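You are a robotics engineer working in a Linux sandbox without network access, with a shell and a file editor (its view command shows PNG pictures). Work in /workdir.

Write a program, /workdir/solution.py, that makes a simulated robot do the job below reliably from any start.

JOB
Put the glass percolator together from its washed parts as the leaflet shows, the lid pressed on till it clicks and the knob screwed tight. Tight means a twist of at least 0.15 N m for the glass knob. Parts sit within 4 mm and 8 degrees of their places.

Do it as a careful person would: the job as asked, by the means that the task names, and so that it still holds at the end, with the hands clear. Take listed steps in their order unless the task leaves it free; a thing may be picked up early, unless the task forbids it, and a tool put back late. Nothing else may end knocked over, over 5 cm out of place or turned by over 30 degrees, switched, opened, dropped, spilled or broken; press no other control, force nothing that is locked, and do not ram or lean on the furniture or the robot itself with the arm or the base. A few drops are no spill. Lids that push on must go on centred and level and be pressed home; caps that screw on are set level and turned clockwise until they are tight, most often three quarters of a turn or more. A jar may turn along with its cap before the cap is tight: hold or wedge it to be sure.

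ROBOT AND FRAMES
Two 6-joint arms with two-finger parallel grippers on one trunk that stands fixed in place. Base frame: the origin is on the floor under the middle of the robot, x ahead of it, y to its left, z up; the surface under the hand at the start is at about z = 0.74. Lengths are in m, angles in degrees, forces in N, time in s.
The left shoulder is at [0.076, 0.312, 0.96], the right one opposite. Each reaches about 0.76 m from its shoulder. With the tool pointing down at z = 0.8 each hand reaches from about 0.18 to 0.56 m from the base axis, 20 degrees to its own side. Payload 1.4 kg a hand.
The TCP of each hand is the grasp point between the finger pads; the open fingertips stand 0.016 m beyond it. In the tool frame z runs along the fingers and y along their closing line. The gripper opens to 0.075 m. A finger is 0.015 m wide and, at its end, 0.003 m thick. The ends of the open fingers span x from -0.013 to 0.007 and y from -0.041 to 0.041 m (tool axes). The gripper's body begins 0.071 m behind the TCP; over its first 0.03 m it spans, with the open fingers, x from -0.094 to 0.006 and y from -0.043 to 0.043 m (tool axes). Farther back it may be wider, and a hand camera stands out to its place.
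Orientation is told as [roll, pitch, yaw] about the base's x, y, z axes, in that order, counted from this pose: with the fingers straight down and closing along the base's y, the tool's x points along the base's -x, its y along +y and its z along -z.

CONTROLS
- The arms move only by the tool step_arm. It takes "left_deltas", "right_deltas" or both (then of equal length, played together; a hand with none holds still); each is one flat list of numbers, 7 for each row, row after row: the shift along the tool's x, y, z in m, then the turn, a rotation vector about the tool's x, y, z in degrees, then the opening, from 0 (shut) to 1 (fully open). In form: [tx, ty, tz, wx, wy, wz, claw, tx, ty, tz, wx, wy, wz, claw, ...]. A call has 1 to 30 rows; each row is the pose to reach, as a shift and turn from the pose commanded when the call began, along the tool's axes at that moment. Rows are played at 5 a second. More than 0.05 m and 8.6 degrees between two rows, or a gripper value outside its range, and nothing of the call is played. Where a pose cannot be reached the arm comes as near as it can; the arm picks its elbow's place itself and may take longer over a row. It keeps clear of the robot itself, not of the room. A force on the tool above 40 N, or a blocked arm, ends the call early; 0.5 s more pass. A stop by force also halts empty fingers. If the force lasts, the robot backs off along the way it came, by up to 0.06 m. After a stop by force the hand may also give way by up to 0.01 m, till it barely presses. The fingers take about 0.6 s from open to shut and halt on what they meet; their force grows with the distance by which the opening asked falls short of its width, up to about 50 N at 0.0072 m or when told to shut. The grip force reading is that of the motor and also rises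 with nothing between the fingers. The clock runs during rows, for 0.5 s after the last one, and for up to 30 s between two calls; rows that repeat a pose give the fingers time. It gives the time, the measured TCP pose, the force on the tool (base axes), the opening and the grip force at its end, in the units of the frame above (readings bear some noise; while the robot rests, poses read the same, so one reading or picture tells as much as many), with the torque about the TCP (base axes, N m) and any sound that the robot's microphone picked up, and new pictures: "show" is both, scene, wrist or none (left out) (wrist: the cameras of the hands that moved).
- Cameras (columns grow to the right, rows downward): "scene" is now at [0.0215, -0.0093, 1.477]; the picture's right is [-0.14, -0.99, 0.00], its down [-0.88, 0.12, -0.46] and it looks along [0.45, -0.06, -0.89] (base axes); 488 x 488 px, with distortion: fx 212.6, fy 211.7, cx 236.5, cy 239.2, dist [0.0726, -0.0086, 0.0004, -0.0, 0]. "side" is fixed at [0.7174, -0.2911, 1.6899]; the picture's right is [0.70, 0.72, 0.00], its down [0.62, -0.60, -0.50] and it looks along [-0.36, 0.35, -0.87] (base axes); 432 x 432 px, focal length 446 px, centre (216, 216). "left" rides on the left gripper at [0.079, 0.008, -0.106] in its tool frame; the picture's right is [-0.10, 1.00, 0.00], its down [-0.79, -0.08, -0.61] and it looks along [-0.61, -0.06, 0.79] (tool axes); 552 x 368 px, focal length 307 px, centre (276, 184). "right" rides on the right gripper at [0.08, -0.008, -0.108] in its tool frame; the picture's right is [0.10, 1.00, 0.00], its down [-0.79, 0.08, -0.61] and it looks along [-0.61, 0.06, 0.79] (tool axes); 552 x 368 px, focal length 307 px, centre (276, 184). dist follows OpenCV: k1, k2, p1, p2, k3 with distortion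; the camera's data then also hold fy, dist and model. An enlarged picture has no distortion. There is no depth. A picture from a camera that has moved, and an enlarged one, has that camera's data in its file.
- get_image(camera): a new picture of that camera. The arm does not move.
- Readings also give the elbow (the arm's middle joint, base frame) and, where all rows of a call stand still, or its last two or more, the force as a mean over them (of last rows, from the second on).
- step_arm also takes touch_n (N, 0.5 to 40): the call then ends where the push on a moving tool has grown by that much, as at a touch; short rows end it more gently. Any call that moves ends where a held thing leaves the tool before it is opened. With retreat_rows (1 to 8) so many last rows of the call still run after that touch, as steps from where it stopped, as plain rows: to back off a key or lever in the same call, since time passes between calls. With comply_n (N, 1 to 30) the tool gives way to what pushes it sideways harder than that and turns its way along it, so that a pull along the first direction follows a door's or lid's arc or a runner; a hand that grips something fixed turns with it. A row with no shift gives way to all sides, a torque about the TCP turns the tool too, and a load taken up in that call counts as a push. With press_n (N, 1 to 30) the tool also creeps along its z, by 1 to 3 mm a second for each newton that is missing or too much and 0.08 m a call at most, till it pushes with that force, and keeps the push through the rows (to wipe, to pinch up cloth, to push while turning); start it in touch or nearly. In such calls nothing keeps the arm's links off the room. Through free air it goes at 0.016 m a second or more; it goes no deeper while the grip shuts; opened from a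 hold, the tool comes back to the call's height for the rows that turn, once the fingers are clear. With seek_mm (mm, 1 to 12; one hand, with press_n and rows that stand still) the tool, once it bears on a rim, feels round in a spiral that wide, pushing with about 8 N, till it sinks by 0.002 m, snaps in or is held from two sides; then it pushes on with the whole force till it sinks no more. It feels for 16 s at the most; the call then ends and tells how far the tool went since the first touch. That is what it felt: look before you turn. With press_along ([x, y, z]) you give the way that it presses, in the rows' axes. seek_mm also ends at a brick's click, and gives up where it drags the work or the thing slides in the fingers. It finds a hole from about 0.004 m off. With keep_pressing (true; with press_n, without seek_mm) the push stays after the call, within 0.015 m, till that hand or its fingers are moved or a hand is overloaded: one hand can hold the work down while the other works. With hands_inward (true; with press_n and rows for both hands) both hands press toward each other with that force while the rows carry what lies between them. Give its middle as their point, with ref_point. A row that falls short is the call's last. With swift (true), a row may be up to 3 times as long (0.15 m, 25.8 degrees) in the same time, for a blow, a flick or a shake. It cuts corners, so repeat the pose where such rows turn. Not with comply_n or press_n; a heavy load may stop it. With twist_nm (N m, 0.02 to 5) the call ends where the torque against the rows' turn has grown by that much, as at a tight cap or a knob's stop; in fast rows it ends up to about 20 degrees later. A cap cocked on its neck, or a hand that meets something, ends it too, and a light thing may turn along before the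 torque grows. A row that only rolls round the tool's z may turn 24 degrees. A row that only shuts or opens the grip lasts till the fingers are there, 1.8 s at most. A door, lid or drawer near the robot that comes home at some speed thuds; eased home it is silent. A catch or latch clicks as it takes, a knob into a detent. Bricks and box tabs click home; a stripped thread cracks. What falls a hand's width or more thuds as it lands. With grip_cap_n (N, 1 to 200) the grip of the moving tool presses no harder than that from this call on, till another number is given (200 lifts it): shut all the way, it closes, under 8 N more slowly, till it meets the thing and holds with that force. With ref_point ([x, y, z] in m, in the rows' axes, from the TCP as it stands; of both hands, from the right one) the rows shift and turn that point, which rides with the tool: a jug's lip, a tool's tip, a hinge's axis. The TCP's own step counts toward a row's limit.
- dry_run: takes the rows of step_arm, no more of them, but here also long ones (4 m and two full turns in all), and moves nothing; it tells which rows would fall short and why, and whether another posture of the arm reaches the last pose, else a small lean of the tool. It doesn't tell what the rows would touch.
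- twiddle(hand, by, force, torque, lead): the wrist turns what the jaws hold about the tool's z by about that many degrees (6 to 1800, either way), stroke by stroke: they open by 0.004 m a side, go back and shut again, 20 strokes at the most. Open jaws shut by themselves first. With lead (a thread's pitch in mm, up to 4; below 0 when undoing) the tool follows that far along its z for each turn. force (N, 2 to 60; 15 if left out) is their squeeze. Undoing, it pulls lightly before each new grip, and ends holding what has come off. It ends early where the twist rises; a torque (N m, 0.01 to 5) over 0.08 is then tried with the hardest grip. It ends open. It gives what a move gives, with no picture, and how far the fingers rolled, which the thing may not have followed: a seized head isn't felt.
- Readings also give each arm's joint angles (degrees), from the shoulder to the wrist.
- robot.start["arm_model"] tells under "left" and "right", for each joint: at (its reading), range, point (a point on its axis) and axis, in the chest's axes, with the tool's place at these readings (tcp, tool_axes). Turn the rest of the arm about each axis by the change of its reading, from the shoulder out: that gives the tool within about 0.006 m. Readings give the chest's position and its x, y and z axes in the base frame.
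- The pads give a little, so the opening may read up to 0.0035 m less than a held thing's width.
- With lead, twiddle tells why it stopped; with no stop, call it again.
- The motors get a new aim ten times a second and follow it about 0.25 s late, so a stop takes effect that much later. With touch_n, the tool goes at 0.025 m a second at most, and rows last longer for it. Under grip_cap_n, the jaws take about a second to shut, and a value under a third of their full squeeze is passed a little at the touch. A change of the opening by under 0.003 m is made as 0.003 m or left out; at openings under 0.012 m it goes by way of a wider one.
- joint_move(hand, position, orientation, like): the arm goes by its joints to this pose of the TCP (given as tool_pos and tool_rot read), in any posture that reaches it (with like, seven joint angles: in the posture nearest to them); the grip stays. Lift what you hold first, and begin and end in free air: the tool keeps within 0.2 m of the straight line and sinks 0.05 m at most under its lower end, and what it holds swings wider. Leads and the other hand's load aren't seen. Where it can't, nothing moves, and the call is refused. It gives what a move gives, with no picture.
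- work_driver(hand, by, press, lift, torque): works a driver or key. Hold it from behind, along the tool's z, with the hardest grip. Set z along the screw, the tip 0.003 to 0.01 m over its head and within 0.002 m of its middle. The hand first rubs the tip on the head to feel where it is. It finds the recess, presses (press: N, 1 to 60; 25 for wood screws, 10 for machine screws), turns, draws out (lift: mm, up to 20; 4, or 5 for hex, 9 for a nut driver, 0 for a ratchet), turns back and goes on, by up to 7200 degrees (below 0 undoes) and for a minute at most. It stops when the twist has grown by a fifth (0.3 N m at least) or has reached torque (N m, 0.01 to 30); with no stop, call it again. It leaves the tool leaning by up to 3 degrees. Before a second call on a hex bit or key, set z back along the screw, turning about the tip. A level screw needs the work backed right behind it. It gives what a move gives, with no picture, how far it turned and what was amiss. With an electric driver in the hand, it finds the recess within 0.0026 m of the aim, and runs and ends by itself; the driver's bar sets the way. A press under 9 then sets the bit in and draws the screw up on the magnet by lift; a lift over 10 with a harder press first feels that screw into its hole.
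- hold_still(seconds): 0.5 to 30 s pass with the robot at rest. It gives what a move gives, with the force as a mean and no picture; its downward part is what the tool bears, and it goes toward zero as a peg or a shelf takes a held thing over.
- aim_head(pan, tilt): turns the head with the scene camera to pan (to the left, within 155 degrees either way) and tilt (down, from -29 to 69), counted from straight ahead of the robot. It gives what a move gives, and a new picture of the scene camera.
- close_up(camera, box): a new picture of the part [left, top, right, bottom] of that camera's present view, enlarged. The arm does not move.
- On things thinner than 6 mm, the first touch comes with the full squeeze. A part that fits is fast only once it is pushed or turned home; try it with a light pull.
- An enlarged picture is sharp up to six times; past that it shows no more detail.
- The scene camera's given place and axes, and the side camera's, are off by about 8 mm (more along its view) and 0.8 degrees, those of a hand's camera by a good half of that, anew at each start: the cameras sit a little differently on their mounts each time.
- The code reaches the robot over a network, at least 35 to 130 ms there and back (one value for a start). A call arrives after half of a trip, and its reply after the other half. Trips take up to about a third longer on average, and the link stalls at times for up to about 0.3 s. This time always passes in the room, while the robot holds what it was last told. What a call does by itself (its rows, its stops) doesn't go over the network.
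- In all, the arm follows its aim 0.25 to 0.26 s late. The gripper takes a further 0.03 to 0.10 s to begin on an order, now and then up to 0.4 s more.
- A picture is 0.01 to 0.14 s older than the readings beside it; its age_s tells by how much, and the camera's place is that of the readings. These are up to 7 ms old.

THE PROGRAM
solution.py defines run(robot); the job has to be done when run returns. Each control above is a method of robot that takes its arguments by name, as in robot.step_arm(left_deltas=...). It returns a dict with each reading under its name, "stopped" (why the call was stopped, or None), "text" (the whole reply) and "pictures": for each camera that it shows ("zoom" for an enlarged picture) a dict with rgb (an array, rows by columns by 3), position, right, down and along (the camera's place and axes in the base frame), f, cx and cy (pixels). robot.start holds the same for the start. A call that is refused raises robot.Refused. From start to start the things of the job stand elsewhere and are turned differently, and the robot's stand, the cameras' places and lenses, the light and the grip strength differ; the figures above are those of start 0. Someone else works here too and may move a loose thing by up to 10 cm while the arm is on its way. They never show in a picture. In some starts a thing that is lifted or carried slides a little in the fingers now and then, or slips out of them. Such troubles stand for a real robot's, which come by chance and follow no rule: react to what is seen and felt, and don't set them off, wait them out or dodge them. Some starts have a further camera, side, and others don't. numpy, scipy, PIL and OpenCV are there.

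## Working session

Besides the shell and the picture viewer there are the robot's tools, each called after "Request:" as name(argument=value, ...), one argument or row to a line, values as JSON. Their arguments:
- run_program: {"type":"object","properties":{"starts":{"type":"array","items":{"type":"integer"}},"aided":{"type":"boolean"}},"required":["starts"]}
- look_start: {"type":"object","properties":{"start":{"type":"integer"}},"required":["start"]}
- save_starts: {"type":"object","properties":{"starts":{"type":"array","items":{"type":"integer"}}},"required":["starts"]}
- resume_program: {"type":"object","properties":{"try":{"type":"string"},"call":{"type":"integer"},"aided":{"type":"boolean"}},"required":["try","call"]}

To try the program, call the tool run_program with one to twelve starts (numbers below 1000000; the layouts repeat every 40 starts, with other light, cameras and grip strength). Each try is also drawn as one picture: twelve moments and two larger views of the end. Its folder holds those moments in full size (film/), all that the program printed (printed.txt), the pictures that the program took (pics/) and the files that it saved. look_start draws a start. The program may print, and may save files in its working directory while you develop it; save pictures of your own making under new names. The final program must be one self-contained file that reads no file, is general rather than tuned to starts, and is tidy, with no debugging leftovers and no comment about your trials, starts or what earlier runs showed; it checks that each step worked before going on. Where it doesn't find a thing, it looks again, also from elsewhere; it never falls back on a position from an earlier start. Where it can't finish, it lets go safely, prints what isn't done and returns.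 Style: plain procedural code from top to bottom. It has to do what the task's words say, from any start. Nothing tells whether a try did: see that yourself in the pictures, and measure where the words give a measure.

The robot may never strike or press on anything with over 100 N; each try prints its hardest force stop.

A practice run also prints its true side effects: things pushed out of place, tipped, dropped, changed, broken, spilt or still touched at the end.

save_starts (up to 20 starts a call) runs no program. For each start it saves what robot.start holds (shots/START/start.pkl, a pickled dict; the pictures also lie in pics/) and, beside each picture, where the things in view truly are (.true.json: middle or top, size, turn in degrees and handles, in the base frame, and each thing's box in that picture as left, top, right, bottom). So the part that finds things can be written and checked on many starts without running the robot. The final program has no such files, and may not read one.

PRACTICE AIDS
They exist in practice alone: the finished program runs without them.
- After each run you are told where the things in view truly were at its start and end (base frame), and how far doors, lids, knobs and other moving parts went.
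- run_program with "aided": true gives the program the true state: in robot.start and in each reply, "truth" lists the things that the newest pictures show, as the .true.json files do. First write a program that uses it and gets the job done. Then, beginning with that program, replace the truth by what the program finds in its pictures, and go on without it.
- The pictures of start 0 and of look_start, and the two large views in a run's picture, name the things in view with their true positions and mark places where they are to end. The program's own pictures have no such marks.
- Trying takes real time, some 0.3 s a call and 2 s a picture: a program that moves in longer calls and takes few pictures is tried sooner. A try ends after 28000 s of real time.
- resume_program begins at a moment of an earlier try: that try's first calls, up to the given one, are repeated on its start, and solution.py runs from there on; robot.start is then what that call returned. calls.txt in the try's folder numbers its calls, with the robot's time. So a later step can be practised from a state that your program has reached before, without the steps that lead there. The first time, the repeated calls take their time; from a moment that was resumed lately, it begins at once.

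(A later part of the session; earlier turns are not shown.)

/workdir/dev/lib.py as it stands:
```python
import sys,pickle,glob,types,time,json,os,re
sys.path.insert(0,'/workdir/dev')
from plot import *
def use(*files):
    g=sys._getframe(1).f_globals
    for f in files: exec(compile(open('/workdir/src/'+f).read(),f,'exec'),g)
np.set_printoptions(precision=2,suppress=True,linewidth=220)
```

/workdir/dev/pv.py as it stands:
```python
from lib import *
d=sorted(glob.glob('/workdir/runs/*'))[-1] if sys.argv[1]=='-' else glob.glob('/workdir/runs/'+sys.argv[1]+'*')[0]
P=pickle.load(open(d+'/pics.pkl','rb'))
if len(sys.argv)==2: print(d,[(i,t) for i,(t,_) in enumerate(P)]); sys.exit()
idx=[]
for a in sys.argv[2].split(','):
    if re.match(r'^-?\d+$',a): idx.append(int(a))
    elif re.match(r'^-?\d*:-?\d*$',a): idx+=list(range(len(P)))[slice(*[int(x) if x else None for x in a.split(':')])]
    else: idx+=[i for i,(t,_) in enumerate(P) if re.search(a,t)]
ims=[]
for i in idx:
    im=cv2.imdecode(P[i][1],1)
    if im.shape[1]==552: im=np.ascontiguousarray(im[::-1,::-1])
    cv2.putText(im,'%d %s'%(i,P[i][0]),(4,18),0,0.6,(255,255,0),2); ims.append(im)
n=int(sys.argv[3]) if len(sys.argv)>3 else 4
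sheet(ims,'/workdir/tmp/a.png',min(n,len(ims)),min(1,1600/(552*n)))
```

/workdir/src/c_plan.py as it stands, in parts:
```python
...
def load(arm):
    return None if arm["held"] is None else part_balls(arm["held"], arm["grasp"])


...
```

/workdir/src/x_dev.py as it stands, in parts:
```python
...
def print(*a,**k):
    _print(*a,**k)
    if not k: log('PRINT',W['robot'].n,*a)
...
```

```bash
cd /workdir; python3 dev/pv.py 030_start4 | cut -c1-1500; python3 dev/pv.py 030_start4 "spring" 4; sed -n 150,330p runs/030_start4/log.txt | grep -v stacked | cut -c1-200
```

```text
/workdir/runs/030_start4 [(0, 'pump stem 0.67'), (1, 'pump stem 0.63'), (2, 'pump stem 0.67'), (3, 'pump stem 0.22'), (4, 'pump stem 0.62'), (5, 'picked pump stem'), (6, 'pump stem 0.51'), (7, 'percolator pot 0.81'), (8, 'pump stem 0.59'), (9, 'percolator pot 0.72'), (10, 'pump stem 0.57'), (11, 'percolator pot 0.35'), (12, 'trouble pump stem'), (13, 'pump stem 0.56'), (14, 'pump stem 0.52'), (15, 'percolator pot 0.68'), (16, 'pump stem 0.63'), (17, 'percolator pot 0.05'), (18, 'trouble pump stem'), (19, 'pump stem 0.58'), (20, 'pump stem 0.66'), (21, 'down pump stem'), (22, 'pump stem 0.62'), (23, 'pump stem 0.15'), (24, 'trouble pump stem'), (25, 'pump stem 0.37'), (26, 'pump stem 0.65'), (27, 'pump stem 0.59'), (28, 'pump stem 0.55'), (29, 'picked pump stem'), (30, 'pump stem 0.62'), (31, 'percolator pot 0.65'), (32, 'pump stem 0.60'), (33, 'percolator pot 0.59'), (34, 'pump stem 0.62'), (35, 'percolator pot 0.60'), (36, 'entered pump stem'), (37, 'lowered pump stem'), (38, 'released pump stem'), (39, 'percolator pot 0.62'), (40, 'in pump stem 0.52'), (41, 'basket spring 0.47'), (42, 'basket spring 0.47'), (43, 'basket spring 0.57'), (44, 'trouble basket spring'), (45, 'basket spring 0.41'), (46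, 'basket spring 0.47'), (47, 'basket spring 0.48'), (48, 'basket spring 0.55'), (49, 'picked basket spring'), (50, 'basket spring 0.56'), (51, 'percolator pot 0.64'), (52, 'in pump stem 0.45'), (53, 'basket spring 0.46'), (54, 'percolator pot 0.63'), (55, 'basket spring 0.44'), (56
   look percolator pot s0.56 d [-0.84  0.01  0.67] tilt [-0.28  0.16]
  407 line filter step=[ 0.29  0.36 -0.33] miss=[2.14 1.42] q=[27.22 18.08 98.97 43.28 94.89 15.6 ]
   look mesh filter s0.78 d [0. 0. 0.] tilt [-0.28  0.13]
   look percolator pot s0.59 d [ 0.28 -1.61 -0.17] tilt [-0.21  0.1 ]
  419 line filter step=[-0.33  0.41  0.15] miss=[2.47 0.63] q=[27.58 18.02 98.99 42.88 94.81 15.5 ]
   look mesh filter s0.78 d [-0.04 -0.    0.02] tilt [-0.2   0.18]
   look percolator pot s0.58 d [-0.07  0.63  0.06] tilt [-0.26  0.15]
  426 line filter step=[0.13 0.45 0.03] miss=[0.95 0.12] q=[27.25 18.   98.97 42.97 94.88 15.51]
   look mesh filter s0.77 d [ 0.01  0.   -0.01] tilt [-0.2   0.14]
   look percolator pot s0.59 d [-0.11  0.03 -0.  ] tilt [-0.22  0.09]
  430 line filter step=[0.02 0.46 0.05] miss=[0.16 0.21] q=[27.35 17.98 98.97 42.98 94.82 15.5 ]
  433 entered filter ok=1.0 true-pot [-0.99 -1.31] z 141 tilt 1 | bel [ -1.43  -0.82 141.62] F [-0.  1. -0.]
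  435 lowered filter  true-pot [-1.99 -1.31] z 95 tilt 3 | bel [-0.68 -0.45 96.74] F [ 0.  0. -0.]
  438 released filter  true-pot [-1.99 -1.31] z 91 tilt 0 F [0. 0. 1.]
   look percolator pot s0.57 d [-0.23  0.27  0.12] tilt [-0.29  0.17]
STATE 441 spreader plate
  441 route plate cost=0.48 left=1.0 yaw=-30.29 pitch=-28.0 goal=0.0
   look spreader plate s0.68 d [-2.89  2.94 -0.44] tilt [-0.13 -0.35]
   look spreader plate s0.66 d [ 0.04  0.24 -0.65] tilt [-0.13 -0.07]
   look spreader plate s0.66 d [-1.15 -1.92  0.61] tilt [-0.22 -0.19]
   look spreader plate s0.65 d [-0.92  0.61  0.35] tilt [-0.06  0.06]
  460 picked plate grasp=[ 5.43  0.06 19.  ] open=16.9 pitch=-28.24 roll=0.02 true-pot [134.01 128.69] z 48 tilt 0 | bel [134.96 132.61  47.86] F [ 1. -0.  0.]
   look spreader plate s0.69 d [ 0.83 -1.08 -0.73] tilt [-0.04 -0.23]
   look percolator pot s0.54 d [-0.94  2.76 -0.97] tilt [0.07 0.09]
   look spreader plate s0.66 d [-0.01  0.    0.02] tilt [-0.59 -0.76]
   look percolator pot s0.57 d [-0.59  0.27 -0.2 ] tilt [-0.08  0.18]
  467 line plate step=[ 0.13  0.62 -0.13] miss=[0.99 0.55] q=[52.21 44.19 58.87 44.57 91.5   3.6 ]
   look spreader plate s0.67 d [ 0.03 -0.03 -0.03] tilt [-0.67 -0.61]
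   look percolator pot s0.56 d [ 0.11  0.39 -0.13] tilt [-0.03  0.18]
  471 line plate step=[-0.07  0.62  0.09] miss=[0.51 0.37] q=[52.37 44.18 58.9  44.41 91.51  3.7 ]
  475 entered plate ok=1.0 true-pot [-1.99 -1.31] z 137 tilt 2 | bel [ -3.15  -1.24 138.3 ] F [-1.  1. -1.]
  477 lowered plate  true-pot [-2.99 -2.31] z 125 tilt 1 | bel [ -1.76  -0.98 125.3 ] F [-1. -0. -0.]
  480 released plate  true-pot [-0.99 -1.31] z 125 tilt 0 F [ 0.  2. -0.]
   look percolator pot s0.59 d [-0.49  0.2  -0.13] tilt [-0.01  0.06]
STATE 483 pot lid
  483 route lid cost=0.01 left=0.0 yaw=7.6 pitch=-22.0 goal=0.0
   look pot lid s0.71 d [-3.47  0.61  1.26] tilt [0.26 0.12]
   look pot lid s0.74 d [-0.04  0.85  0.07] tilt [0.16 0.13]
   look pot lid s0.76 d [ 0.29  0.96 -0.34] tilt [0.11 0.09]
   look pot lid s0.67 d [0.05 0.06 0.23] tilt [ 0.03 -0.03]
  498 picked lid grasp=[ 8.    0.02 35.07] open=29.0 pitch=-22.09 roll=0.03 true-pot [ 167.01 -109.31] z 46 tilt 0 | bel [ 169.57 -110.42   47.72] F [-1. -0. -1.]
   look pot lid s0.63 d [ 0.06 -0.   -0.07] tilt [-0.29  0.68]
   look percolator pot s0.56 d [ 2.9  -0.81  0.38] tilt [ 0.17 -0.21]
   look pot lid s0.68 d [-0.04 -0.02  0.05] tilt [-0.41 -0.  ]
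   look percolator pot s0.54 d [-0.93 -1.61 -0.32] tilt [ 0.09 -0.07]
  504 line lid step=[-0.02  1.2  -0.08] miss=[0.16 0.36] q=[26.51 16.41 97.75 44.54 89.2   1.6 ]
  507 entered lid ok=1.0 true-pot [-0.99 -1.31] z 139 tilt 1 | bel [ -1.07  -0.91 140.63] F [-0. -0. -1.]
  509 lowered lid  true-pot [ 0.01 -0.31] z 128 tilt 0 | bel [  0.82   0.01 128.45] F [-0.  1.  0.]
  !! 513 None ['heard: snap']
  515 pressed lid force=17.0 true-pot [ 1.39 -0.14] z 125 tilt 0 | bel [  0.3   -1.59 125.49] F [-1. -0.  1.]
  518 released lid  true-pot [ 1.39 -0.14] z 125 tilt 0 F [ 1. -0.  1.]
   look pot lid s0.65 d [-0.11 -1.23  0.69] tilt [0.23 0.15]
STATE 519 sealing ring
  519 route ring cost=0.38 left=0.0 yaw=22.61 pitch=-22.0 goal=0.0
   look sealing ring s0.93 d [ 1.45 -1.87  1.79] tilt [-0.24 -0.03]
   look sealing ring s0.89 d [-1.16  1.03 -0.18] tilt [-0.04  0.11]
   look sealing ring s0.87 d [ 1.03 -0.61  0.12] tilt [-0.05  0.12]
   look sealing ring s0.92 d [2.59 0.76 0.53] tilt [-0.74 -2.98]
  534 picked ring grasp=[-1.01 17.17 13.87] open=5.0 pitch=-20.32 roll=-2.34 true-pot [-72.61 182.86] z 66 tilt 3 | bel [-71.63 183.78  67.96] F [ 0. -1.  0.]
   look sealing ring s0.94 d [ 0.02  0.01 -0.02] tilt [-2.05  4.01]
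   look pot lid s0.59 d [ 0.96  0.84 -0.29] tilt [0.3  0.22]
   look sealing ring s0.92 d [-0.01 -0.01  0.02] tilt [-1.61  3.65]
   look pot lid s0.63 d [-0.83  0.35 -0.02] tilt [-0.    0.22]
  540 line ring step=[ 0.07  0.85 -0.02] miss=[0.51 0.1 ] q=[26.85 18.77 96.39 45.81 95.52  0.29]
  543 entered ring ok=1.0 true-pot [ 1.39 -1.14] z 158 tilt 4 | bel [  0.3   -0.89 159.22] F [ 0. -0.  0.]
  544 lowered ring  true-pot [ 1.39 -1.14] z 158 tilt 4 | bel [  0.3   -0.89 159.22] F [ 0. -0.  0.]
  547 released ring  true-pot [ 1.39 -1.14] z 143 tilt 17 F [-1. -1. -0.]
   look pot lid s0.64 d [-0.22  0.19  0.04] tilt [0.19 0.2 ]
  550 ring ring flat=0.12 caught=0.84 height=151.22 true-pot [ 1.39 -1.14] z 143 tilt 17 F [-1. -1. -0.]
   look pot lid s0.69 d [ 0.07 -0.96  0.11] tilt [0.32 0.1 ]
   look pot lid s0.64 d [-0.17  1.    0.06] tilt [0.26 0.12]
  562 ring ring flat=0.68 caught=0.25 height=143.13 true-pot [ 1.39 -0.14] z 143 tilt 0 F [ 1.  0. -0.]
STATE 562 glass knob
  562 route knob cost=0.0 left=0.0 yaw=-28.31 pitch=-22.0 goal=0.0
   look glass knob s0.06 d [ 13.21 -17.77   9.45] tilt [-0.41  0.37]
PRINT 564 glass knob: the glass knob is not where it was
  565 trouble knob  true-pot [ -90.61 -307.14] z 0 tilt 0 F [ 0.  0. -1.] yaws [-79.0, 88.0, 113.0]
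survey {'pot': [5.0, -1.0, 0.0], 'knob': [2.0, 0.0, 0.0]}
  578 route knob cost=0.0 left=0.0 yaw=-26.05 pitch=-22.0 goal=0.0
   look glass knob s0.63 d [ 1.12  0.4  -1.98] tilt [ 0.43 -0.13]
   look glass knob s0.61 d [ 0.14 -0.04  0.14] tilt [ 0.44 -0.02]
   look glass knob s0.63 d [0.11 0.32 0.07] tilt [ 0.54 -0.15]
   look glass knob s0.56 d [ 0.43 -0.18 -0.27] tilt [0.64 0.54]
  603 picked knob grasp=[ 3.61 -0.28 21.41] open=37.1 pitch=-23.2 roll=1.73 true-pot [ -88.61 -305.14] z 49 tilt 1 | bel [ -90.03 -304.38   47.91] F [-1.  0. -1.] yaws [-80.0, 88.0, 113.0]
   look glass knob s0.56 d [ 0.26  0.02 -0.26] tilt [-0.27 -1.44]
   look pot lid s0.61 d [ 0.16  1.21 -0.  ] tilt [0.47 0.03]
   look glass knob s0.49 d [ 0.02  0.02 -0.02] tilt [-0.16 -0.51]
   look pot lid s0.65 d [-0.27  0.2  -0.25] tilt [0.13 0.15]
  609 line knob step=[-0.58  1.68 -1.09] miss=[4.33 4.67] q=[26.69 15.36 99.22 43.94 88.6   2.1 ]
   look glass knob s0.52 d [-0.06 -0.06  0.04] tilt [ 0.09 -0.18]
   look pot lid s0.70 d [-0.27  0.47  0.39] tilt [0.14 0.08]
  617 line knob step=[ 0.01  0.53 -2.51] miss=[ 0.05 10.8 ] q=[ 26.14  14.88 101.67  42.79  88.48   2.11]
   look glass knob s0.52 d [-0.16 -0.11  0.17] tilt [ 0.35 -0.49]
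   look pot lid s0.69 d [-0.06 -0.28 -0.13] tilt [0.15 0.04]
  629 line knob step=[-0.24  0.62 -3.69] miss=[ 1.82 15.88] q=[ 26.35  12.8  104.94  40.34  88.48   2.11]
   look glass knob s0.54 d [ 0.03  0.11 -0.09] tilt [-2.61 -1.75]
   look pot lid s0.67 d [ 0.16 -0.01 -0.36] tilt [0.15 0.02]
  641 line knob step=[-0.12  0.89 -4.79] miss=[ 0.86 20.61] q=[ 26.21   9.86 109.3   36.63  88.49   2.1 ]
   look glass knob s0.55 d [ 0.03  0.   -0.02] tilt [-5.54 -3.12]
   look pot lid s0.72 d [0.25 0.13 0.2 ] tilt [ 0.14 -0.09]
  653 line knob step=[ 0.02  0.89 -4.47] miss=[ 0.16 19.22] q=[ 26.05   7.55 113.13  31.86  88.38   2.01]
   look glass knob s0.59 d [-0.02 -0.03  0.01] tilt [-9.35 -5.07]
   look pot lid s0.64 d [-0.16  0.17 -0.13] tilt [ 0.17 -0.13]
  657 line knob step=[ 0.    0.92 -0.83] miss=[0.02 3.56] q=[ 26.11   7.07 113.92  27.33  88.4    2.1 ]
   look glass knob s0.59 d [-0.02 -0.05  0.02] tilt [-9.33 -5.07]
   look pot lid s0.75 d [ 0.49 -0.73  0.12] tilt [ 0.18 -0.21]
  668 line knob step=[-0.15  1.64 -3.99] miss=[ 1.14 17.14] q=[ 26.11   4.43 117.23  26.51  88.3    2.1 ]
   look glass knob s0.59 d [ 0.2   0.13 -0.07] tilt [-13.35  -7.25]
   look pot lid s0.61 d [-0.16  0.77  0.19] tilt [ 0.14 -0.27]
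  676 line knob step=[ 0.09  2.73 -2.39] miss=[ 0.65 10.29] q=[ 25.99   2.16 119.26  22.49  88.31   2.1 ]
PRINT 678 glass knob: the glass knob cannot be lined up
  679 trouble knob  true-pot [-3.61 -3.14] z 169 tilt 18 | bel [ -0.19   0.27 176.91] F [ 3.  0. -1.] yaws [-28.0, 88.0, 113.0]
   look glass knob s0.61 d [ 0.01 -0.02  0.01] tilt [-15.81  -8.6 ]
survey {'pot': [5.0, -1.0, 0.0]}
   look glass knob s0.57 d [-0.39  0.26  0.37] tilt [ 1.27 -0.38]
  697 down knob  true-pot [ -99.61 -359.14] z 0 tilt 0 | bel [-101.02 -358.39   -0.8 ] F [-2.  1.  4.] yaws [-90.0, 88.0, 113.0]
   look glass knob s0.58 d [ 0.57 -0.13 -0.93] tilt [-0.06 -0.2 ]
  700 route knob cost=0.01 left=0.0 yaw=-35.4 pitch=-22.0 goal=0.0
   look glass knob s0.58 d [-0.47 -0.32  0.01] tilt [0.13 0.11]
   look glass knob s0.58 d [-0.45 -0.37  0.16] tilt [0.35 0.18]
   look glass knob s0.60 d [0.43 0.93 0.11] tilt [0.44 0.06]
   look glass knob s0.55 d [ 0.28 -0.18 -0.19] tilt [0.4  0.15]
  713 picked knob grasp=[ 3.09 -0.16 20.5 ] open=37.0 pitch=-22.6 roll=1.0 true-pot [ -97.61 -357.14] z 47 tilt 0 | bel [ -98.39 -356.46   45.94] F [ 1. -0. -1.] yaws [-89.0, 88.0, 113.0]
   look glass knob s0.58 d [-1.01 -0.54 -1.86] tilt [-1.85 -2.05]
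   look pot lid s0.58 d [ 0.1   1.66 -0.05] tilt [0.35 0.09]
   look glass knob s0.52 d [-0.38 -0.34  0.45] tilt [1.   0.45]
   look pot lid s0.65 d [-0.34  0.03  0.18] tilt [0.1  0.16]
  719 line knob step=[-0.46  1.42 -1.73] miss=[3.48 7.45] q=[26.91 17.49 96.31 47.31 89.29  2.6 ]
   look glass knob s0.54 d [ 2.07  1.35 -1.28] tilt [-0.49 -0.05]
   look pot lid s0.61 d [-0.09  0.22  0.2 ] tilt [0.15 0.13]
  731 line knob step=[-0.14  0.72 -0.17] miss=[1.04 0.71] q=[26.56 17.33 97.16 45.5  89.22  2.6 ]
   look glass knob s0.51 d [-1.84 -1.17  1.03] tilt [-0.67 -0.31]
   look pot lid s0.70 d [-0.09 -0.13 -0.21] tilt [0.19 0.15]
  743 line knob step=[-0.1   0.5  -1.02] miss=[0.77 4.38] q=[26.52 17.25 98.   45.03 89.19  2.6 ]
   look glass knob s0.53 d [-0.02 -0.03  0.03] tilt [-0.31 -0.61]
   look pot lid s0.65 d [0.39 0.27 0.1 ] tilt [0.12 0.11]
  746 line knob step=[-0.03  0.51 -0.24] miss=[0.24 1.04] q=[26.46 17.22 98.04 44.03 89.22  2.59]
   look glass knob s0.50 d [-0.02 -0.02  0.1 ] tilt [-0.36 -0.62]
   look pot lid s0.69 d [-0.1  -0.48 -0.16] tilt [0.16 0.14]
  758 line knob step=[-0.15  0.3  -0.54] miss=[1.09 2.34] q=[26.51 17.09 98.61 43.82 89.2   2.6 ]
   look glass knob s0.49 d [ 0.02  0.   -0.03] tilt [-0.44 -0.65]
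   look pot lid s0.65 d [-0.1   0.59  0.22] tilt [0.1  0.13]
  770 line knob step=[-0.01  0.05 -0.74] miss=[0.08 3.17] q=[26.45 16.92 99.22 43.36 89.18  2.51]
   look glass knob s0.51 d [-0.04 -0.01 -0.01] tilt [-0.8  -0.85]
   look pot lid s0.69 d [ 0.2   0.02 -0.11] tilt [0.12 0.12]
  782 line knob step=[-0.12 -0.09 -0.4 ] miss=[0.89 1.71] q=[26.55 16.81 99.64 42.53 89.18  2.51]
   look glass knob s0.50 d [ 0.04  0.02 -0.04] tilt [-1.   -0.96]
   look pot lid s0.69 d [-0.3   0.11  0.04] tilt [0.1  0.13]
  794 line knob step=[-0.07 -0.19 -0.27] miss=[0.53 1.18] q=[ 26.53  16.64 100.03  42.06  89.19   2.5 ]
  802 entered knob ok=0.0 true-pot [-0.61 -0.14] z 154 tilt 2 | bel [ -0.76   0.31 154.72] F [ 1. -0.  0.] yaws [-24.0, 88.0, 113.0]
PRINT 802 glass knob: the glass knob does not go on
  803 trouble knob  true-pot [-0.61 -0.14] z 154 tilt 2 | bel [ -0.76   0.31 154.72] F [ 1. -0.  0.] yaws [-24.0, 88.0, 113.0]
   look glass knob s0.57 d [ 0.23  0.26 -0.25] tilt [-2.53 -1.46]
survey {'pot': [5.0, -1.0, 0.0]}
   look glass knob s0.54 d [-0.04 -0.13  0.05] tilt [-0.08 -0.32]
   look pot lid s0.60 d [ 0.31  1.11 -0.02] tilt [0.33 0.2 ]
   look glass knob s0.53 d [-0.15 -0.09  0.16] tilt [ 0.09 -0.48]
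   look pot lid s0.62 d [-0.29  0.36  0.25] tilt [0.09 0.24]
  824 line knob step=[-0.4   1.19 -0.56] miss=[2.98 2.42] q=[26.59 18.49 95.01 47.62 88.9   3.1 ]
   look glass knob s0.50 d [ 0.03 -0.02  0.01] tilt [ 0.63 -0.74]
   look pot lid s0.57 d [-0.06  0.29  0.16] tilt [0.1 0.1]
  836 line knob step=[-0.19  1.22 -0.14] miss=[1.42 0.6 ] q=[26.36 18.38 95.11 47.03 88.82  3.2 ]
   look glass knob s0.49 d [ 2.05  1.31 -1.27] tilt [ 0.11 -0.47]
   look pot lid s0.55 d [-0.2   0.03 -0.12] tilt [0.14 0.11]
  842 line knob step=[-0.04  0.96  0.52] miss=[0.32 2.23] q=[26.2  18.33 95.19 46.93 88.8   3.2 ]
   look glass knob s0.52 d [-2.07 -1.27  1.28] tilt [ 0.04 -0.73]
   look pot lid s0.61 d [ 0.06 -0.25  0.22] tilt [0.19 0.15]
  846 line knob step=[-0.03  1.22 -0.59] miss=[0.22 2.55] q=[26.18 18.28 95.21 47.52 88.81  3.2 ]
   look glass knob s0.49 d [ 2.03  1.26 -1.18] tilt [-0.  -0.6]
   look pot lid s0.54 d [ 0.29  0.24 -0.28] tilt [0.12 0.09]
  858 line knob step=[-0.13  1.    0.39] miss=[1.   1.66] q=[26.27 18.24 95.31 46.89 88.81  3.2 ]
   look glass knob s0.53 d [-2.03 -1.24  1.18] tilt [-0.03 -0.81]
   look pot lid s0.64 d [-0.34  0.09 -0.27] tilt [0.26 0.14]
  863 line knob step=[ 0.03  1.25 -0.53] miss=[0.26 2.29] q=[26.15 18.25 95.34 47.31 88.78  3.2 ]
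   look glass knob s0.47 d [ 0.2   0.1  -0.08] tilt [ 0.51 -0.96]
   look pot lid s0.57 d [0.34 0.04 0.13] tilt [0.1  0.13]
```

```bash
cd /workdir; python3 - <<'E'
import pickle
P=pickle.load(open('runs/030_start4/pics.pkl','rb'))
print([(i,t) for i,(t,_) in enumerate(P) if 'knob' in t][-30:])
E
sed -n 330,400p runs/030_start4/log.txt | grep -v stacked | cut -c1-200
```

```text
[(205, 'glass knob 0.58'), (206, 'glass knob 0.58'), (207, 'glass knob 0.60'), (208, 'glass knob 0.55'), (209, 'picked glass knob'), (210, 'glass knob 0.58'), (212, 'glass knob 0.52'), (214, 'glass knob 0.54'), (216, 'glass knob 0.51'), (218, 'glass knob 0.53'), (220, 'glass knob 0.50'), (222, 'glass knob 0.49'), (224, 'glass knob 0.51'), (226, 'glass knob 0.50'), (228, 'entered glass knob'), (229, 'trouble glass knob'), (230, 'glass knob 0.57'), (231, 'glass knob 0.54'), (233, 'glass knob 0.53'), (235, 'glass knob 0.50'), (237, 'glass knob 0.49'), (239, 'glass knob 0.52'), (241, 'glass knob 0.49'), (243, 'glass knob 0.53'), (245, 'glass knob 0.47'), (247, 'entered glass knob'), (248, 'lowered glass knob'), (249, 'released glass knob'), (263, 'in glass knob 0.62'), (264, 'tight glass knob')]
   look pot lid s0.57 d [0.34 0.04 0.13] tilt [0.1  0.13]
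  868 line knob step=[-0.06  1.27 -0.08] miss=[0.42 0.35] q=[26.22 18.19 95.36 46.77 88.79  3.1 ]
  874 entered knob ok=1.0 true-pot [ 0.39 -1.14] z 153 tilt 0 | bel [ -0.29   0.46 151.93] F [0. 0. 0.] yaws [-25.0, 88.0, 113.0]
  875 lowered knob  true-pot [ 0.39 -1.14] z 153 tilt 0 | bel [ -0.29   0.46 151.93] F [0. 0. 0.] yaws [-25.0, 88.0, 113.0]
  878 released knob  true-pot [ 0.39 -1.14] z 153 tilt 0 F [ 1. -0. -0.] yaws [-25.0, 88.0, 113.0]
   look pot lid s0.70 d [-0.4   0.14  0.14] tilt [0.23 0.04]
  879 stroke knob left=0.0 pitch=-10.0 first=87.24 last=-32.76
   look pot lid s0.68 d [ 0.21 -0.36  0.07] tilt [0.38 0.38]
   look pot lid s0.67 d [-1.31  0.93 -0.05] tilt [0.35 0.26]
  902 twist knob by=12.0 torque=0.09 extra=0.03 force=16.0 true-pot [ 0.39 -0.14] z 152 tilt 1 F [-3. -4. 14.] yaws [-145.0, 88.0, 113.0]
   look pot lid s0.71 d [-0.49 -0.14 -0.17] tilt [0.45 0.23]
  926 twist knob by=12.0 torque=0.06 extra=-0.0 force=16.0 true-pot [1.58 0.94] z 151 tilt 1 F [-2. -3. 14.] yaws [95.0, 87.0, 112.0]
   look pot lid s0.69 d [ 0.2  -0.09 -0.21] tilt [0.38 0.29]
  952 twist knob by=12.0 torque=0.09 extra=0.03 force=16.0 true-pot [0.58 0.94] z 151 tilt 1 F [-2. -2. 14.] yaws [-25.0, 87.0, 112.0]
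   look pot lid s0.66 d [-0.8   0.26  0.24] tilt [0.37 0.34]
  975 twist knob by=12.0 torque=0.1 extra=0.04 force=16.0 true-pot [1.77 1.02] z 150 tilt 2 F [-3. -3. 16.] yaws [-145.0, 86.0, 111.0]
   look pot lid s0.70 d [-0.6   0.89 -0.26] tilt [0.35 0.28]
  1004 twist knob by=12.0 torque=0.06 extra=-0.0 force=16.0 true-pot [0.96 1.09] z 150 tilt 1 F [-3. -3. 16.] yaws [95.0, 85.0, 110.0]
   look pot lid s0.68 d [-0.59  0.77  0.27] tilt [0.36 0.3 ]
  1028 twist knob by=12.0 torque=0.05 extra=-0.01 force=16.0 true-pot [1.16 0.16] z 149 tilt 1 F [-4. -3. 15.] yaws [-24.0, 84.0, 109.0]
   look pot lid s0.72 d [-0.47 -0.01 -0.13] tilt [0.38 0.36]
  1048 twist knob by=12.0 torque=0.1 extra=0.04 force=16.0 true-pot [1.35 1.22] z 148 tilt 1 F [-3. -3. 15.] yaws [-144.0, 83.0, 108.0]
   look pot lid s0.70 d [-0.4   0.08  0.06] tilt [0.36 0.32]
  1070 twist knob by=12.0 torque=0.07 extra=0.0 force=16.0 true-pot [1.55 1.28] z 148 tilt 2 F [-3. -3. 15.] yaws [95.0, 82.0, 107.0]
   look pot lid s0.69 d [-0.97  0.73 -0.06] tilt [0.39 0.27]
  1093 twist knob by=12.0 torque=0.06 extra=-0.0 force=16.0 true-pot [0.75 1.34] z 147 tilt 1 F [-2. -3. 15.] yaws [-24.0, 81.0, 106.0]
   look pot lid s0.74 d [-0.95 -0.01  0.11] tilt [0.3 0.4]
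  1104 twist knob by=120.0 torque=0.22 extra=0.15 force=16.0 true-pot [ 0.75 -0.66] z 147 tilt 0 F [ 4. -0. 16.] yaws [-35.0, 80.0, 106.0]
  1107 twist knob by=108.0 torque=0.26 extra=0.2 force=33.0 true-pot [ 0.95 -0.6 ] z 147 tilt 0 F [ 1. -1. 31.] yaws [-40.0, 79.0, 105.0]
  1109 twist knob by=102.0 torque=0.28 extra=0.22 force=33.0 true-pot [ 0.95 -0.6 ] z 147 tilt 0 F [ 1. -2. 30.] yaws [-45.0, 76.0, 105.0]
  1111 twist knob by=96.0 torque=0.31 extra=0.25 force=33.0 true-pot [ 0.95 -0.6 ] z 147 tilt 0 F [-1. -2. 31.] yaws [-49.0, 73.0, 105.0]
   look pot lid s0.80 d [0.17 0.32 0.04] tilt [0.3  0.12]
  1117 tight knob  true-pot [ 0.95 -0.6 ] z 147 tilt 0 F [-0. -0.  0.] yaws [-49.0, 73.0, 105.0]
PRINT 1120 DONE 1833s [('stem', 4, 0), ('spring', 62, 0), ('collar', 80, 0), ('basket', 89, 0), ('filter', 91, 0), ('plate', 125, 0), ('lid', 125, 0), ('ring', 143, 0), ('knob', 147, 0)]
left err [ 0.56  0.5  -0.02  4.32  0.05 -0.98  0.42 -0.74 25.15  6.54 -5.08] kick [0.88 2.35 1.   1.63 1.15 0.92 0.69 2.42 1.   1.28 1.15 0.92]
right err [ 0.11  0.34  0.1  -1.57 -0.08 -3.08 -0.12 -0.36 -3.56  0.68  0.43] kick [1.14 0.9  1.   0.88 1.15 0.92 0.22 2.29 1.   1.29 1.15 0.92]
```

```bash
cd /workdir; python3 dev/pv.py 030_start4 235,237,239,9,11,17 3
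```

```text
(no output)
```

View /workdir/tmp/a.png

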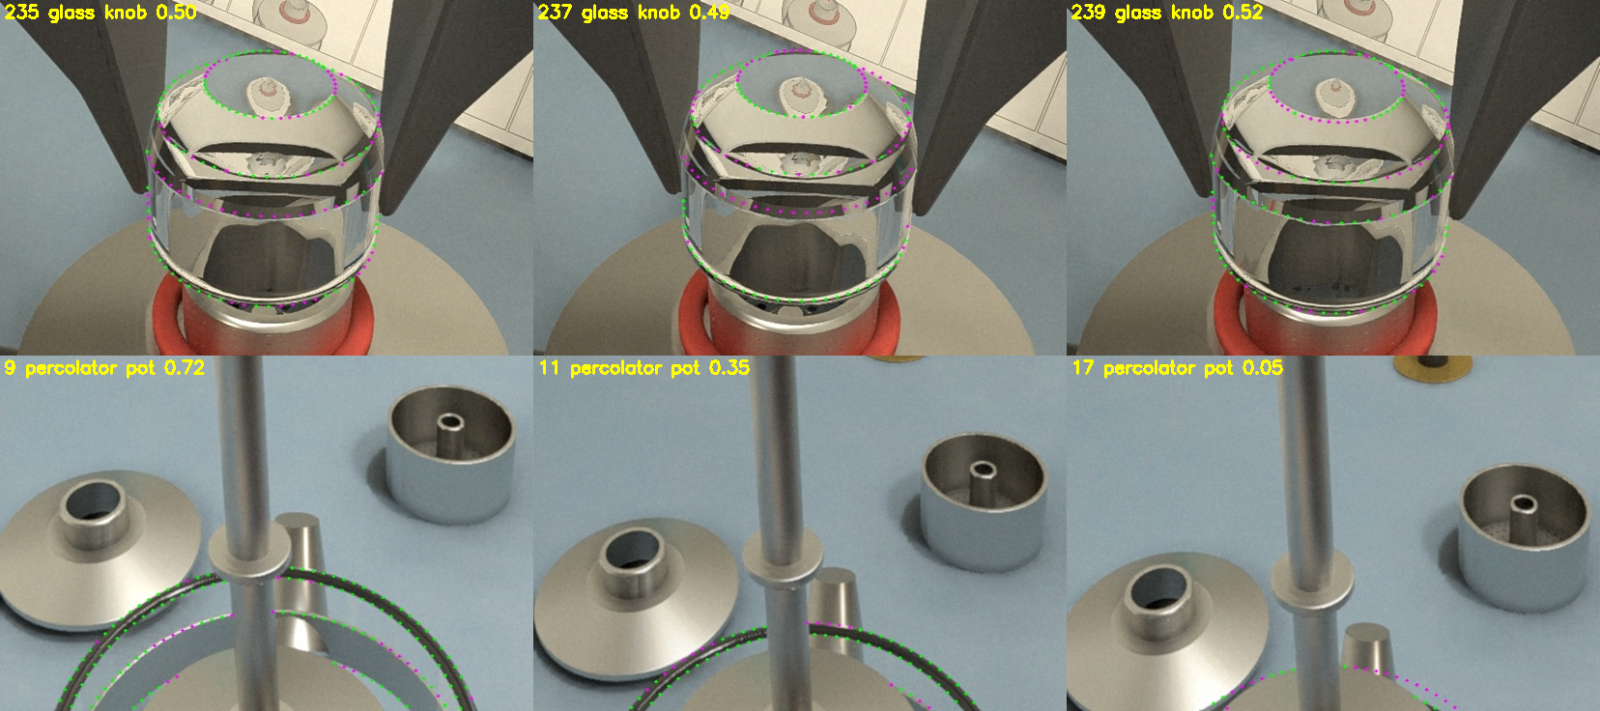

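```bash
cd /workdir; for s in 8 12 3; do echo == $s; grep -v "stacked\| line \|   look\|^survey\|STATE\|released\|lowered\|entered" runs/030_start$s/log.txt | cut -c1-190; done
```

```text
== 8
mount 0.86
mount 0.9
  21 route stem cost=0.0 left=0.0 yaw=44.32 pitch=-22.0 goal=0.0
  34 picked stem grasp=[ 36.21   0.19 104.44] open=6.8 pitch=-21.37 roll=-0.09 true-pot [-45.26 179.3 ] z 59 tilt 1 | bel [-42.54 175.48  61.32] F [-0. -1. -1.]
  50 route spring cost=1.73 left=0.0 yaw=64.37 pitch=-40.0 goal=0.0
  84 picked spring grasp=[ 8.06 -0.03 18.85] open=12.8 pitch=-39.17 roll=0.87 true-pot [-62.26 491.3 ] z 60 tilt 1 | bel [-62.04 494.01  60.31] F [-1. -1.  0.]
  129 route collar cost=1.39 left=1.0 yaw=6.18 pitch=-34.0 goal=0.0
  149 picked collar grasp=[ 1.72  0.07 18.81] open=19.0 pitch=-33.21 roll=-0.03 true-pot [126.74 411.3 ] z 44 tilt 0 | bel [127.82 407.07  45.25] F [ 0. -0.  0.]
PRINT 153 brass collar: the pot is not where it was
  MOVED 154 percolator pot [0.405, -0.186, 0.806] [0.405, -0.209, 0.806] 128.0 154.0 0
  154 trouble collar  true-pot [-51.61  68.17] z 21 tilt 8 | bel [-49.48  40.14  32.31] F [0. 0. 0.]
  !! 170 stopped in row 15 (left hand): the held thing left the tool; the commanded pose is now the measured one ['heard: thud']
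PRINT 170 brass collar: the left arm stopped: stopped in row 15 (left hand): the held thing left the tool; the commanded pose is now the measured one
  171 trouble collar  true-pot [-148.69  665.99] z 0 tilt 180 | bel [-98.05 600.45 112.92] F [1. 0. 2.]
  184 route collar cost=2.15 left=1.0 yaw=97.64 pitch=-40.0 goal=0.0
  197 picked collar grasp=[ 2.52  0.12 20.09] open=18.5 pitch=-38.97 roll=-0.54 true-pot [-147.69  666.99] z 45 tilt 180 | bel [-144.12  661.62   43.89] F [ 2.  0. -0.]
  216 route basket cost=0.03 left=0.0 yaw=-5.37 pitch=-22.0 goal=0.0
  230 picked basket grasp=[ 9.97  0.04 39.5 ] open=11.7 pitch=-22.14 roll=-0.09 true-pot [   5.31 -140.01] z 45 tilt 0 | bel [   6.6  -136.45   44.82] F [-0.  0. -1.]
  264 route filter cost=0.78 left=0.0 yaw=85.55 pitch=-22.0 goal=0.0
  277 picked filter grasp=[ 3.27  0.07 22.47] open=19.6 pitch=-22.63 roll=-0.13 true-pot [-154.69   67.99] z 47 tilt 0 | bel [-154.45   69.21   46.4 ] F [-0. -1. -0.]
  302 route plate cost=1.58 left=1.0 yaw=-10.57 pitch=-40.0 goal=0.0
  329 picked plate grasp=[ 7.28  0.18 19.89] open=16.8 pitch=-40.2 roll=-0.31 true-pot [ 64.31 425.99] z 43 tilt 0 | bel [ 67.6  422.55  42.33] F [ 2. -1. -1.]
PRINT 336 spreader plate: the pot is not where it was
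  MOVED 337 percolator pot [0.405, -0.209, 0.806] [0.402, -0.211, 0.808] 155.0 155.0 3
  337 trouble plate  true-pot [ 9.31 11.99] z 143 tilt 2 | bel [  4.33   6.75 142.95] F [ 5. -3.  1.]
  MOVED 353 percolator pot [0.402, -0.211, 0.808] [0.405, -0.209, 0.806] 155.0 154.0 0
PRINT 361 spreader plate: the pot is not where it was
  362 trouble plate  true-pot [-7.61 -8.83] z 174 tilt 3 | bel [ -8.13  -7.35 167.42] F [-1.  3. -1.]
  383 down plate  true-pot [ 56.39 314.17] z 0 tilt 0 | bel [ 60.06 307.93  -2.71] F [-2.  1.  4.]
  386 route plate cost=0.02 left=0.0 yaw=45.01 pitch=-22.0 goal=0.0
  438 picked plate grasp=[ 1.94  0.11 19.33] open=17.0 pitch=-23.27 roll=-0.21 true-pot [ 55.39 313.17] z 42 tilt 2 | bel [ 61.23 309.64  42.71] F [ 0. -0.  0.]
  488 route lid cost=3.44 left=1.0 yaw=-89.71 pitch=-46.0 goal=[  0.31  -0.06   0.74 -55.24 -46.  ]
PRINT 535 pot lid: the left arm stopped: out of reach
  536 trouble lid  true-pot [-185.61 -130.83] z 0 tilt 0 F [-0. -2.  0.]
  551 route lid cost=3.5 left=1.0 yaw=-89.86 pitch=-46.0 goal=[  0.31  -0.06   0.74 -55.24 -46.  ]
PRINT 556 pot lid: the left arm stopped: out of reach
  557 trouble lid  true-pot [-185.61 -130.83] z 0 tilt 0 F [ 2. -6. -1.]
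  571 route lid cost=3.54 left=1.0 yaw=-89.89 pitch=-46.0 goal=[  0.31  -0.06   0.74 -55.24 -46.  ]
PRINT 576 pot lid: the left arm stopped: out of reach
  577 trouble lid  true-pot [-185.61 -130.83] z 0 tilt 0 F [ 0. -1.  0.]
  591 route lid cost=3.56 left=1.0 yaw=-89.89 pitch=-46.0 goal=[  0.31  -0.06   0.74 -55.24 -46.  ]
PRINT 596 pot lid: the left arm stopped: out of reach
  597 trouble lid  true-pot [-188.61 -146.83] z 0 tilt 0 F [ 2. -3.  0.]
  611 route lid cost=3.91 left=0.0 yaw=-73.4 pitch=10.0 goal=[ 0.34 -0.33  0.74 -6.14 10.  ]
PRINT 614 pot lid: the right arm stopped: out of reach
PRINT 614 TROUBLE the pot lid could not be fitted
left err [-0.1   0.49  0.37  0.27 -1.9  -3.12  0.49 -1.35  1.24 17.07 -2.92] kick [0.69 3.52 1.   1.24 1.15 0.92 0.87 0.93 1.25 0.52 1.15 0.92]
right err [-0.84  0.61  0.05  3.71 -2.56  2.15 -0.29 -1.11 10.7  12.84 -6.13] kick [0.37 2.93 1.   1.4  1.15 0.92 0.86 3.07 1.   2.26 1.15 0.92]
== 12
mount 0.9
mount 0.89
  20 route stem cost=0.01 left=0.0 yaw=30.58 pitch=-22.0 goal=0.0
PRINT 23 pump stem: the pump stem is not where it was
  24 trouble stem  true-pot [-172.33   14.23] z 0 tilt 0 F [1. 1. 1.]
  38 route stem cost=0.01 left=0.0 yaw=30.58 pitch=-22.0 goal=0.0
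PRINT 41 pump stem: the pump stem is not where it was
  42 trouble stem  true-pot [-172.33   14.23] z 0 tilt 0 F [ 0.  0. -1.]
  55 route stem cost=0.01 left=0.0 yaw=30.58 pitch=-22.0 goal=0.0
  74 picked stem grasp=[ 36.12   1.15 105.27] open=7.1 pitch=-23.5 roll=-0.55 true-pot [-172.33   14.23] z 60 tilt 1 | bel [-169.79    9.44   60.71] F [ 0.  0. -2.]
  100 route spring cost=0.44 left=0.0 yaw=42.18 pitch=-22.0 goal=0.0
PRINT 101 basket spring: the right arm stopped: out of reach
  102 trouble spring  true-pot [-23.33 238.23] z 0 tilt 0 F [-2. -1. -0.]
  116 route spring cost=0.44 left=0.0 yaw=42.18 pitch=-22.0 goal=0.0
PRINT 187 basket spring: the basket spring is not in the fingers
  188 trouble spring  true-pot [ -2.33 246.23] z 0 tilt 0 | bel [-25.72 241.54  33.27] F [-0. -1.  1.]
  202 route spring cost=0.99 left=0.0 yaw=41.4 pitch=-28.0 goal=0.0
PRINT 246 basket spring: the basket spring is not in the fingers
  247 trouble spring  true-pot [-11.33 237.23] z 0 tilt 0 | bel [ -7.52 239.16  25.85] F [-2. -2. -1.]
  261 route spring cost=0.55 left=0.0 yaw=41.31 pitch=-22.0 goal=0.0
  294 picked spring grasp=[ 2.16 -0.03 19.8 ] open=13.0 pitch=-21.67 roll=-0.17 true-pot [-13.33 237.23] z 45 tilt 1 | bel [ -9.33 237.72  45.64] F [2. 1. 0.]
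  320 route collar cost=2.03 left=1.0 yaw=-20.52 pitch=-28.0 goal=[  0.52   0.03   0.74 -30.41 -28.  ]
  !! 343 stopped in row 5 (left hand): the held thing left the tool; the commanded pose is now the measured one []
PRINT 343 brass collar: the left arm stopped: stopped in row 5 (left hand): the held thing left the tool; the commanded pose is now the measured one
  344 trouble collar  true-pot [ 73.67 244.23] z -4 tilt 90 | bel [ 96.28 244.91  48.64] F [ 1. -0. -1.]
PRINT 358 brass collar: the brass collar is nowhere to be seen
  359 trouble collar  true-pot [ 73.67 244.23] z -4 tilt 90 F [-0. -2.  0.]
PRINT 369 brass collar: the brass collar is nowhere to be seen
  370 trouble collar  true-pot [ 73.67 244.23] z -4 tilt 90 F [-0. -2.  0.]
PRINT 380 brass collar: the brass collar is nowhere to be seen
  381 trouble collar  true-pot [ 73.67 244.23] z -4 tilt 90 F [-0. -2.  0.]
PRINT 391 brass collar: the brass collar is nowhere to be seen
PRINT 391 TROUBLE the brass collar could not be fitted
left err [-0.32  0.01  0.02 -0.1  -0.56  0.81 -0.03 -0.95  1.67  6.17 -8.35] kick [0.84 1.6  1.   1.35 1.15 0.92 0.52 1.6  1.   2.86 1.15 0.92]
right err [ 0.06  0.29 -0.04 -1.97  1.41 -3.   -0.3  -0.85  0.92 14.89 -3.73] kick [0.93 2.91 1.   1.69 1.15 0.92 0.53 3.52 1.   1.5  1.15 0.92]
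== 3
mount 0.88
mount 0.9
  20 route stem cost=0.01 left=1.0 yaw=3.54 pitch=-22.0 goal=0.0
PRINT 23 pump stem: the pump stem is not where it was
  24 trouble stem  true-pot [208.72 406.68] z 0 tilt 0 F [ 0. -0.  0.]
  38 route stem cost=0.01 left=1.0 yaw=3.54 pitch=-22.0 goal=0.0
PRINT 41 pump stem: the pump stem is not where it was
  42 trouble stem  true-pot [208.72 406.68] z 0 tilt 0 F [-3. -1. -1.]
  55 route stem cost=0.01 left=1.0 yaw=3.54 pitch=-22.0 goal=0.0
PRINT 58 pump stem: the pump stem is not where it was
  59 trouble stem  true-pot [208.72 406.68] z 0 tilt 0 F [-0.  0.  1.]
  72 route stem cost=0.01 left=1.0 yaw=3.54 pitch=-22.0 goal=0.0
PRINT 75 pump stem: the pump stem is not where it was
  76 trouble stem  true-pot [208.72 406.68] z 0 tilt 0 F [-1. -1. -1.]
  89 route stem cost=0.01 left=1.0 yaw=3.54 pitch=-22.0 goal=0.0
PRINT 92 pump stem: the pump stem is not where it was
PRINT 92 TROUBLE the pump stem could not be fitted
left err [ 0.    0.02  0.02  0.16 -0.01  0.    0.   -0.94 -0.87 -0.13 -8.42] kick [0.52 1.6  1.   1.3  1.15 0.92 0.52 1.6  1.   1.3  1.15 0.92]
right err [ 0.    0.02  0.02  0.16 -0.01  0.   -0.   -0.94 -0.87  0.13 -8.42] kick [0.52 1.6  1.   1.3  1.15 0.92 0.52 1.6  1.   1.3  1.15 0.92]
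```

```bash
cd /workdir; grep -n -A8 "320 route" runs/030_start12/log.txt | cut -c1-200; python3 dev/pv.py 030_start12 "collar" 4; cat runs/030_start12/printed.txt | tail -20 | cut -c1-300
```

```text
77:  320 route collar cost=2.03 left=1.0 yaw=-20.52 pitch=-28.0 goal=[  0.52   0.03   0.74 -30.41 -28.  ]
78-   look brass collar s0.79 d [-4.76 -6.79 -0.65] tilt [-0.45 -2.01]
79-   look brass collar s0.66 d [-0.22 -2.23  0.3 ] tilt [-0.87 -1.05]
80-   look brass collar s0.64 d [ 0.26 -0.02 -0.01] tilt [-0.69 -0.85]
81-  !! 343 stopped in row 5 (left hand): the held thing left the tool; the commanded pose is now the measured one []
82-PRINT 343 brass collar: the left arm stopped: stopped in row 5 (left hand): the held thing left the tool; the commanded pose is now the measured one
83-  344 trouble collar  true-pot [ 73.67 244.23] z -4 tilt 90 | bel [ 96.28 244.91  48.64] F [ 1. -0. -1.]
84-survey {'pot': [9.0, 9.0, 0.0], 'basket': [11.0, 8.0, 0.0], 'filter': [12.0, 7.0, 0.0], 'plate': [9.0, 7.0, 0.0], 'lid': [12.0, 6.0, 0.0], 'ring': [8.0, 6.0, 0.0], 'knob': [13.0, 7.0, 0.0]}
85-PRINT 358 brass collar: the brass collar is nowhere to be seen
pump stem: the pump stem is not where it was
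pump stem: the pump stem is not where it was
basket spring: the right arm stopped: out of reach
basket spring: the basket spring is not in the fingers
basket spring: the basket spring is not in the fingers
brass collar: the left arm stopped: stopped in row 5 (left hand): the held thing left the tool; the commanded pose is now the measured one
brass collar: the brass collar is nowhere to be seen
brass collar: the brass collar is nowhere to be seen
brass collar: the brass collar is nowhere to be seen
brass collar: the brass collar is nowhere to be seen
TROUBLE the brass collar could not be fitted
```

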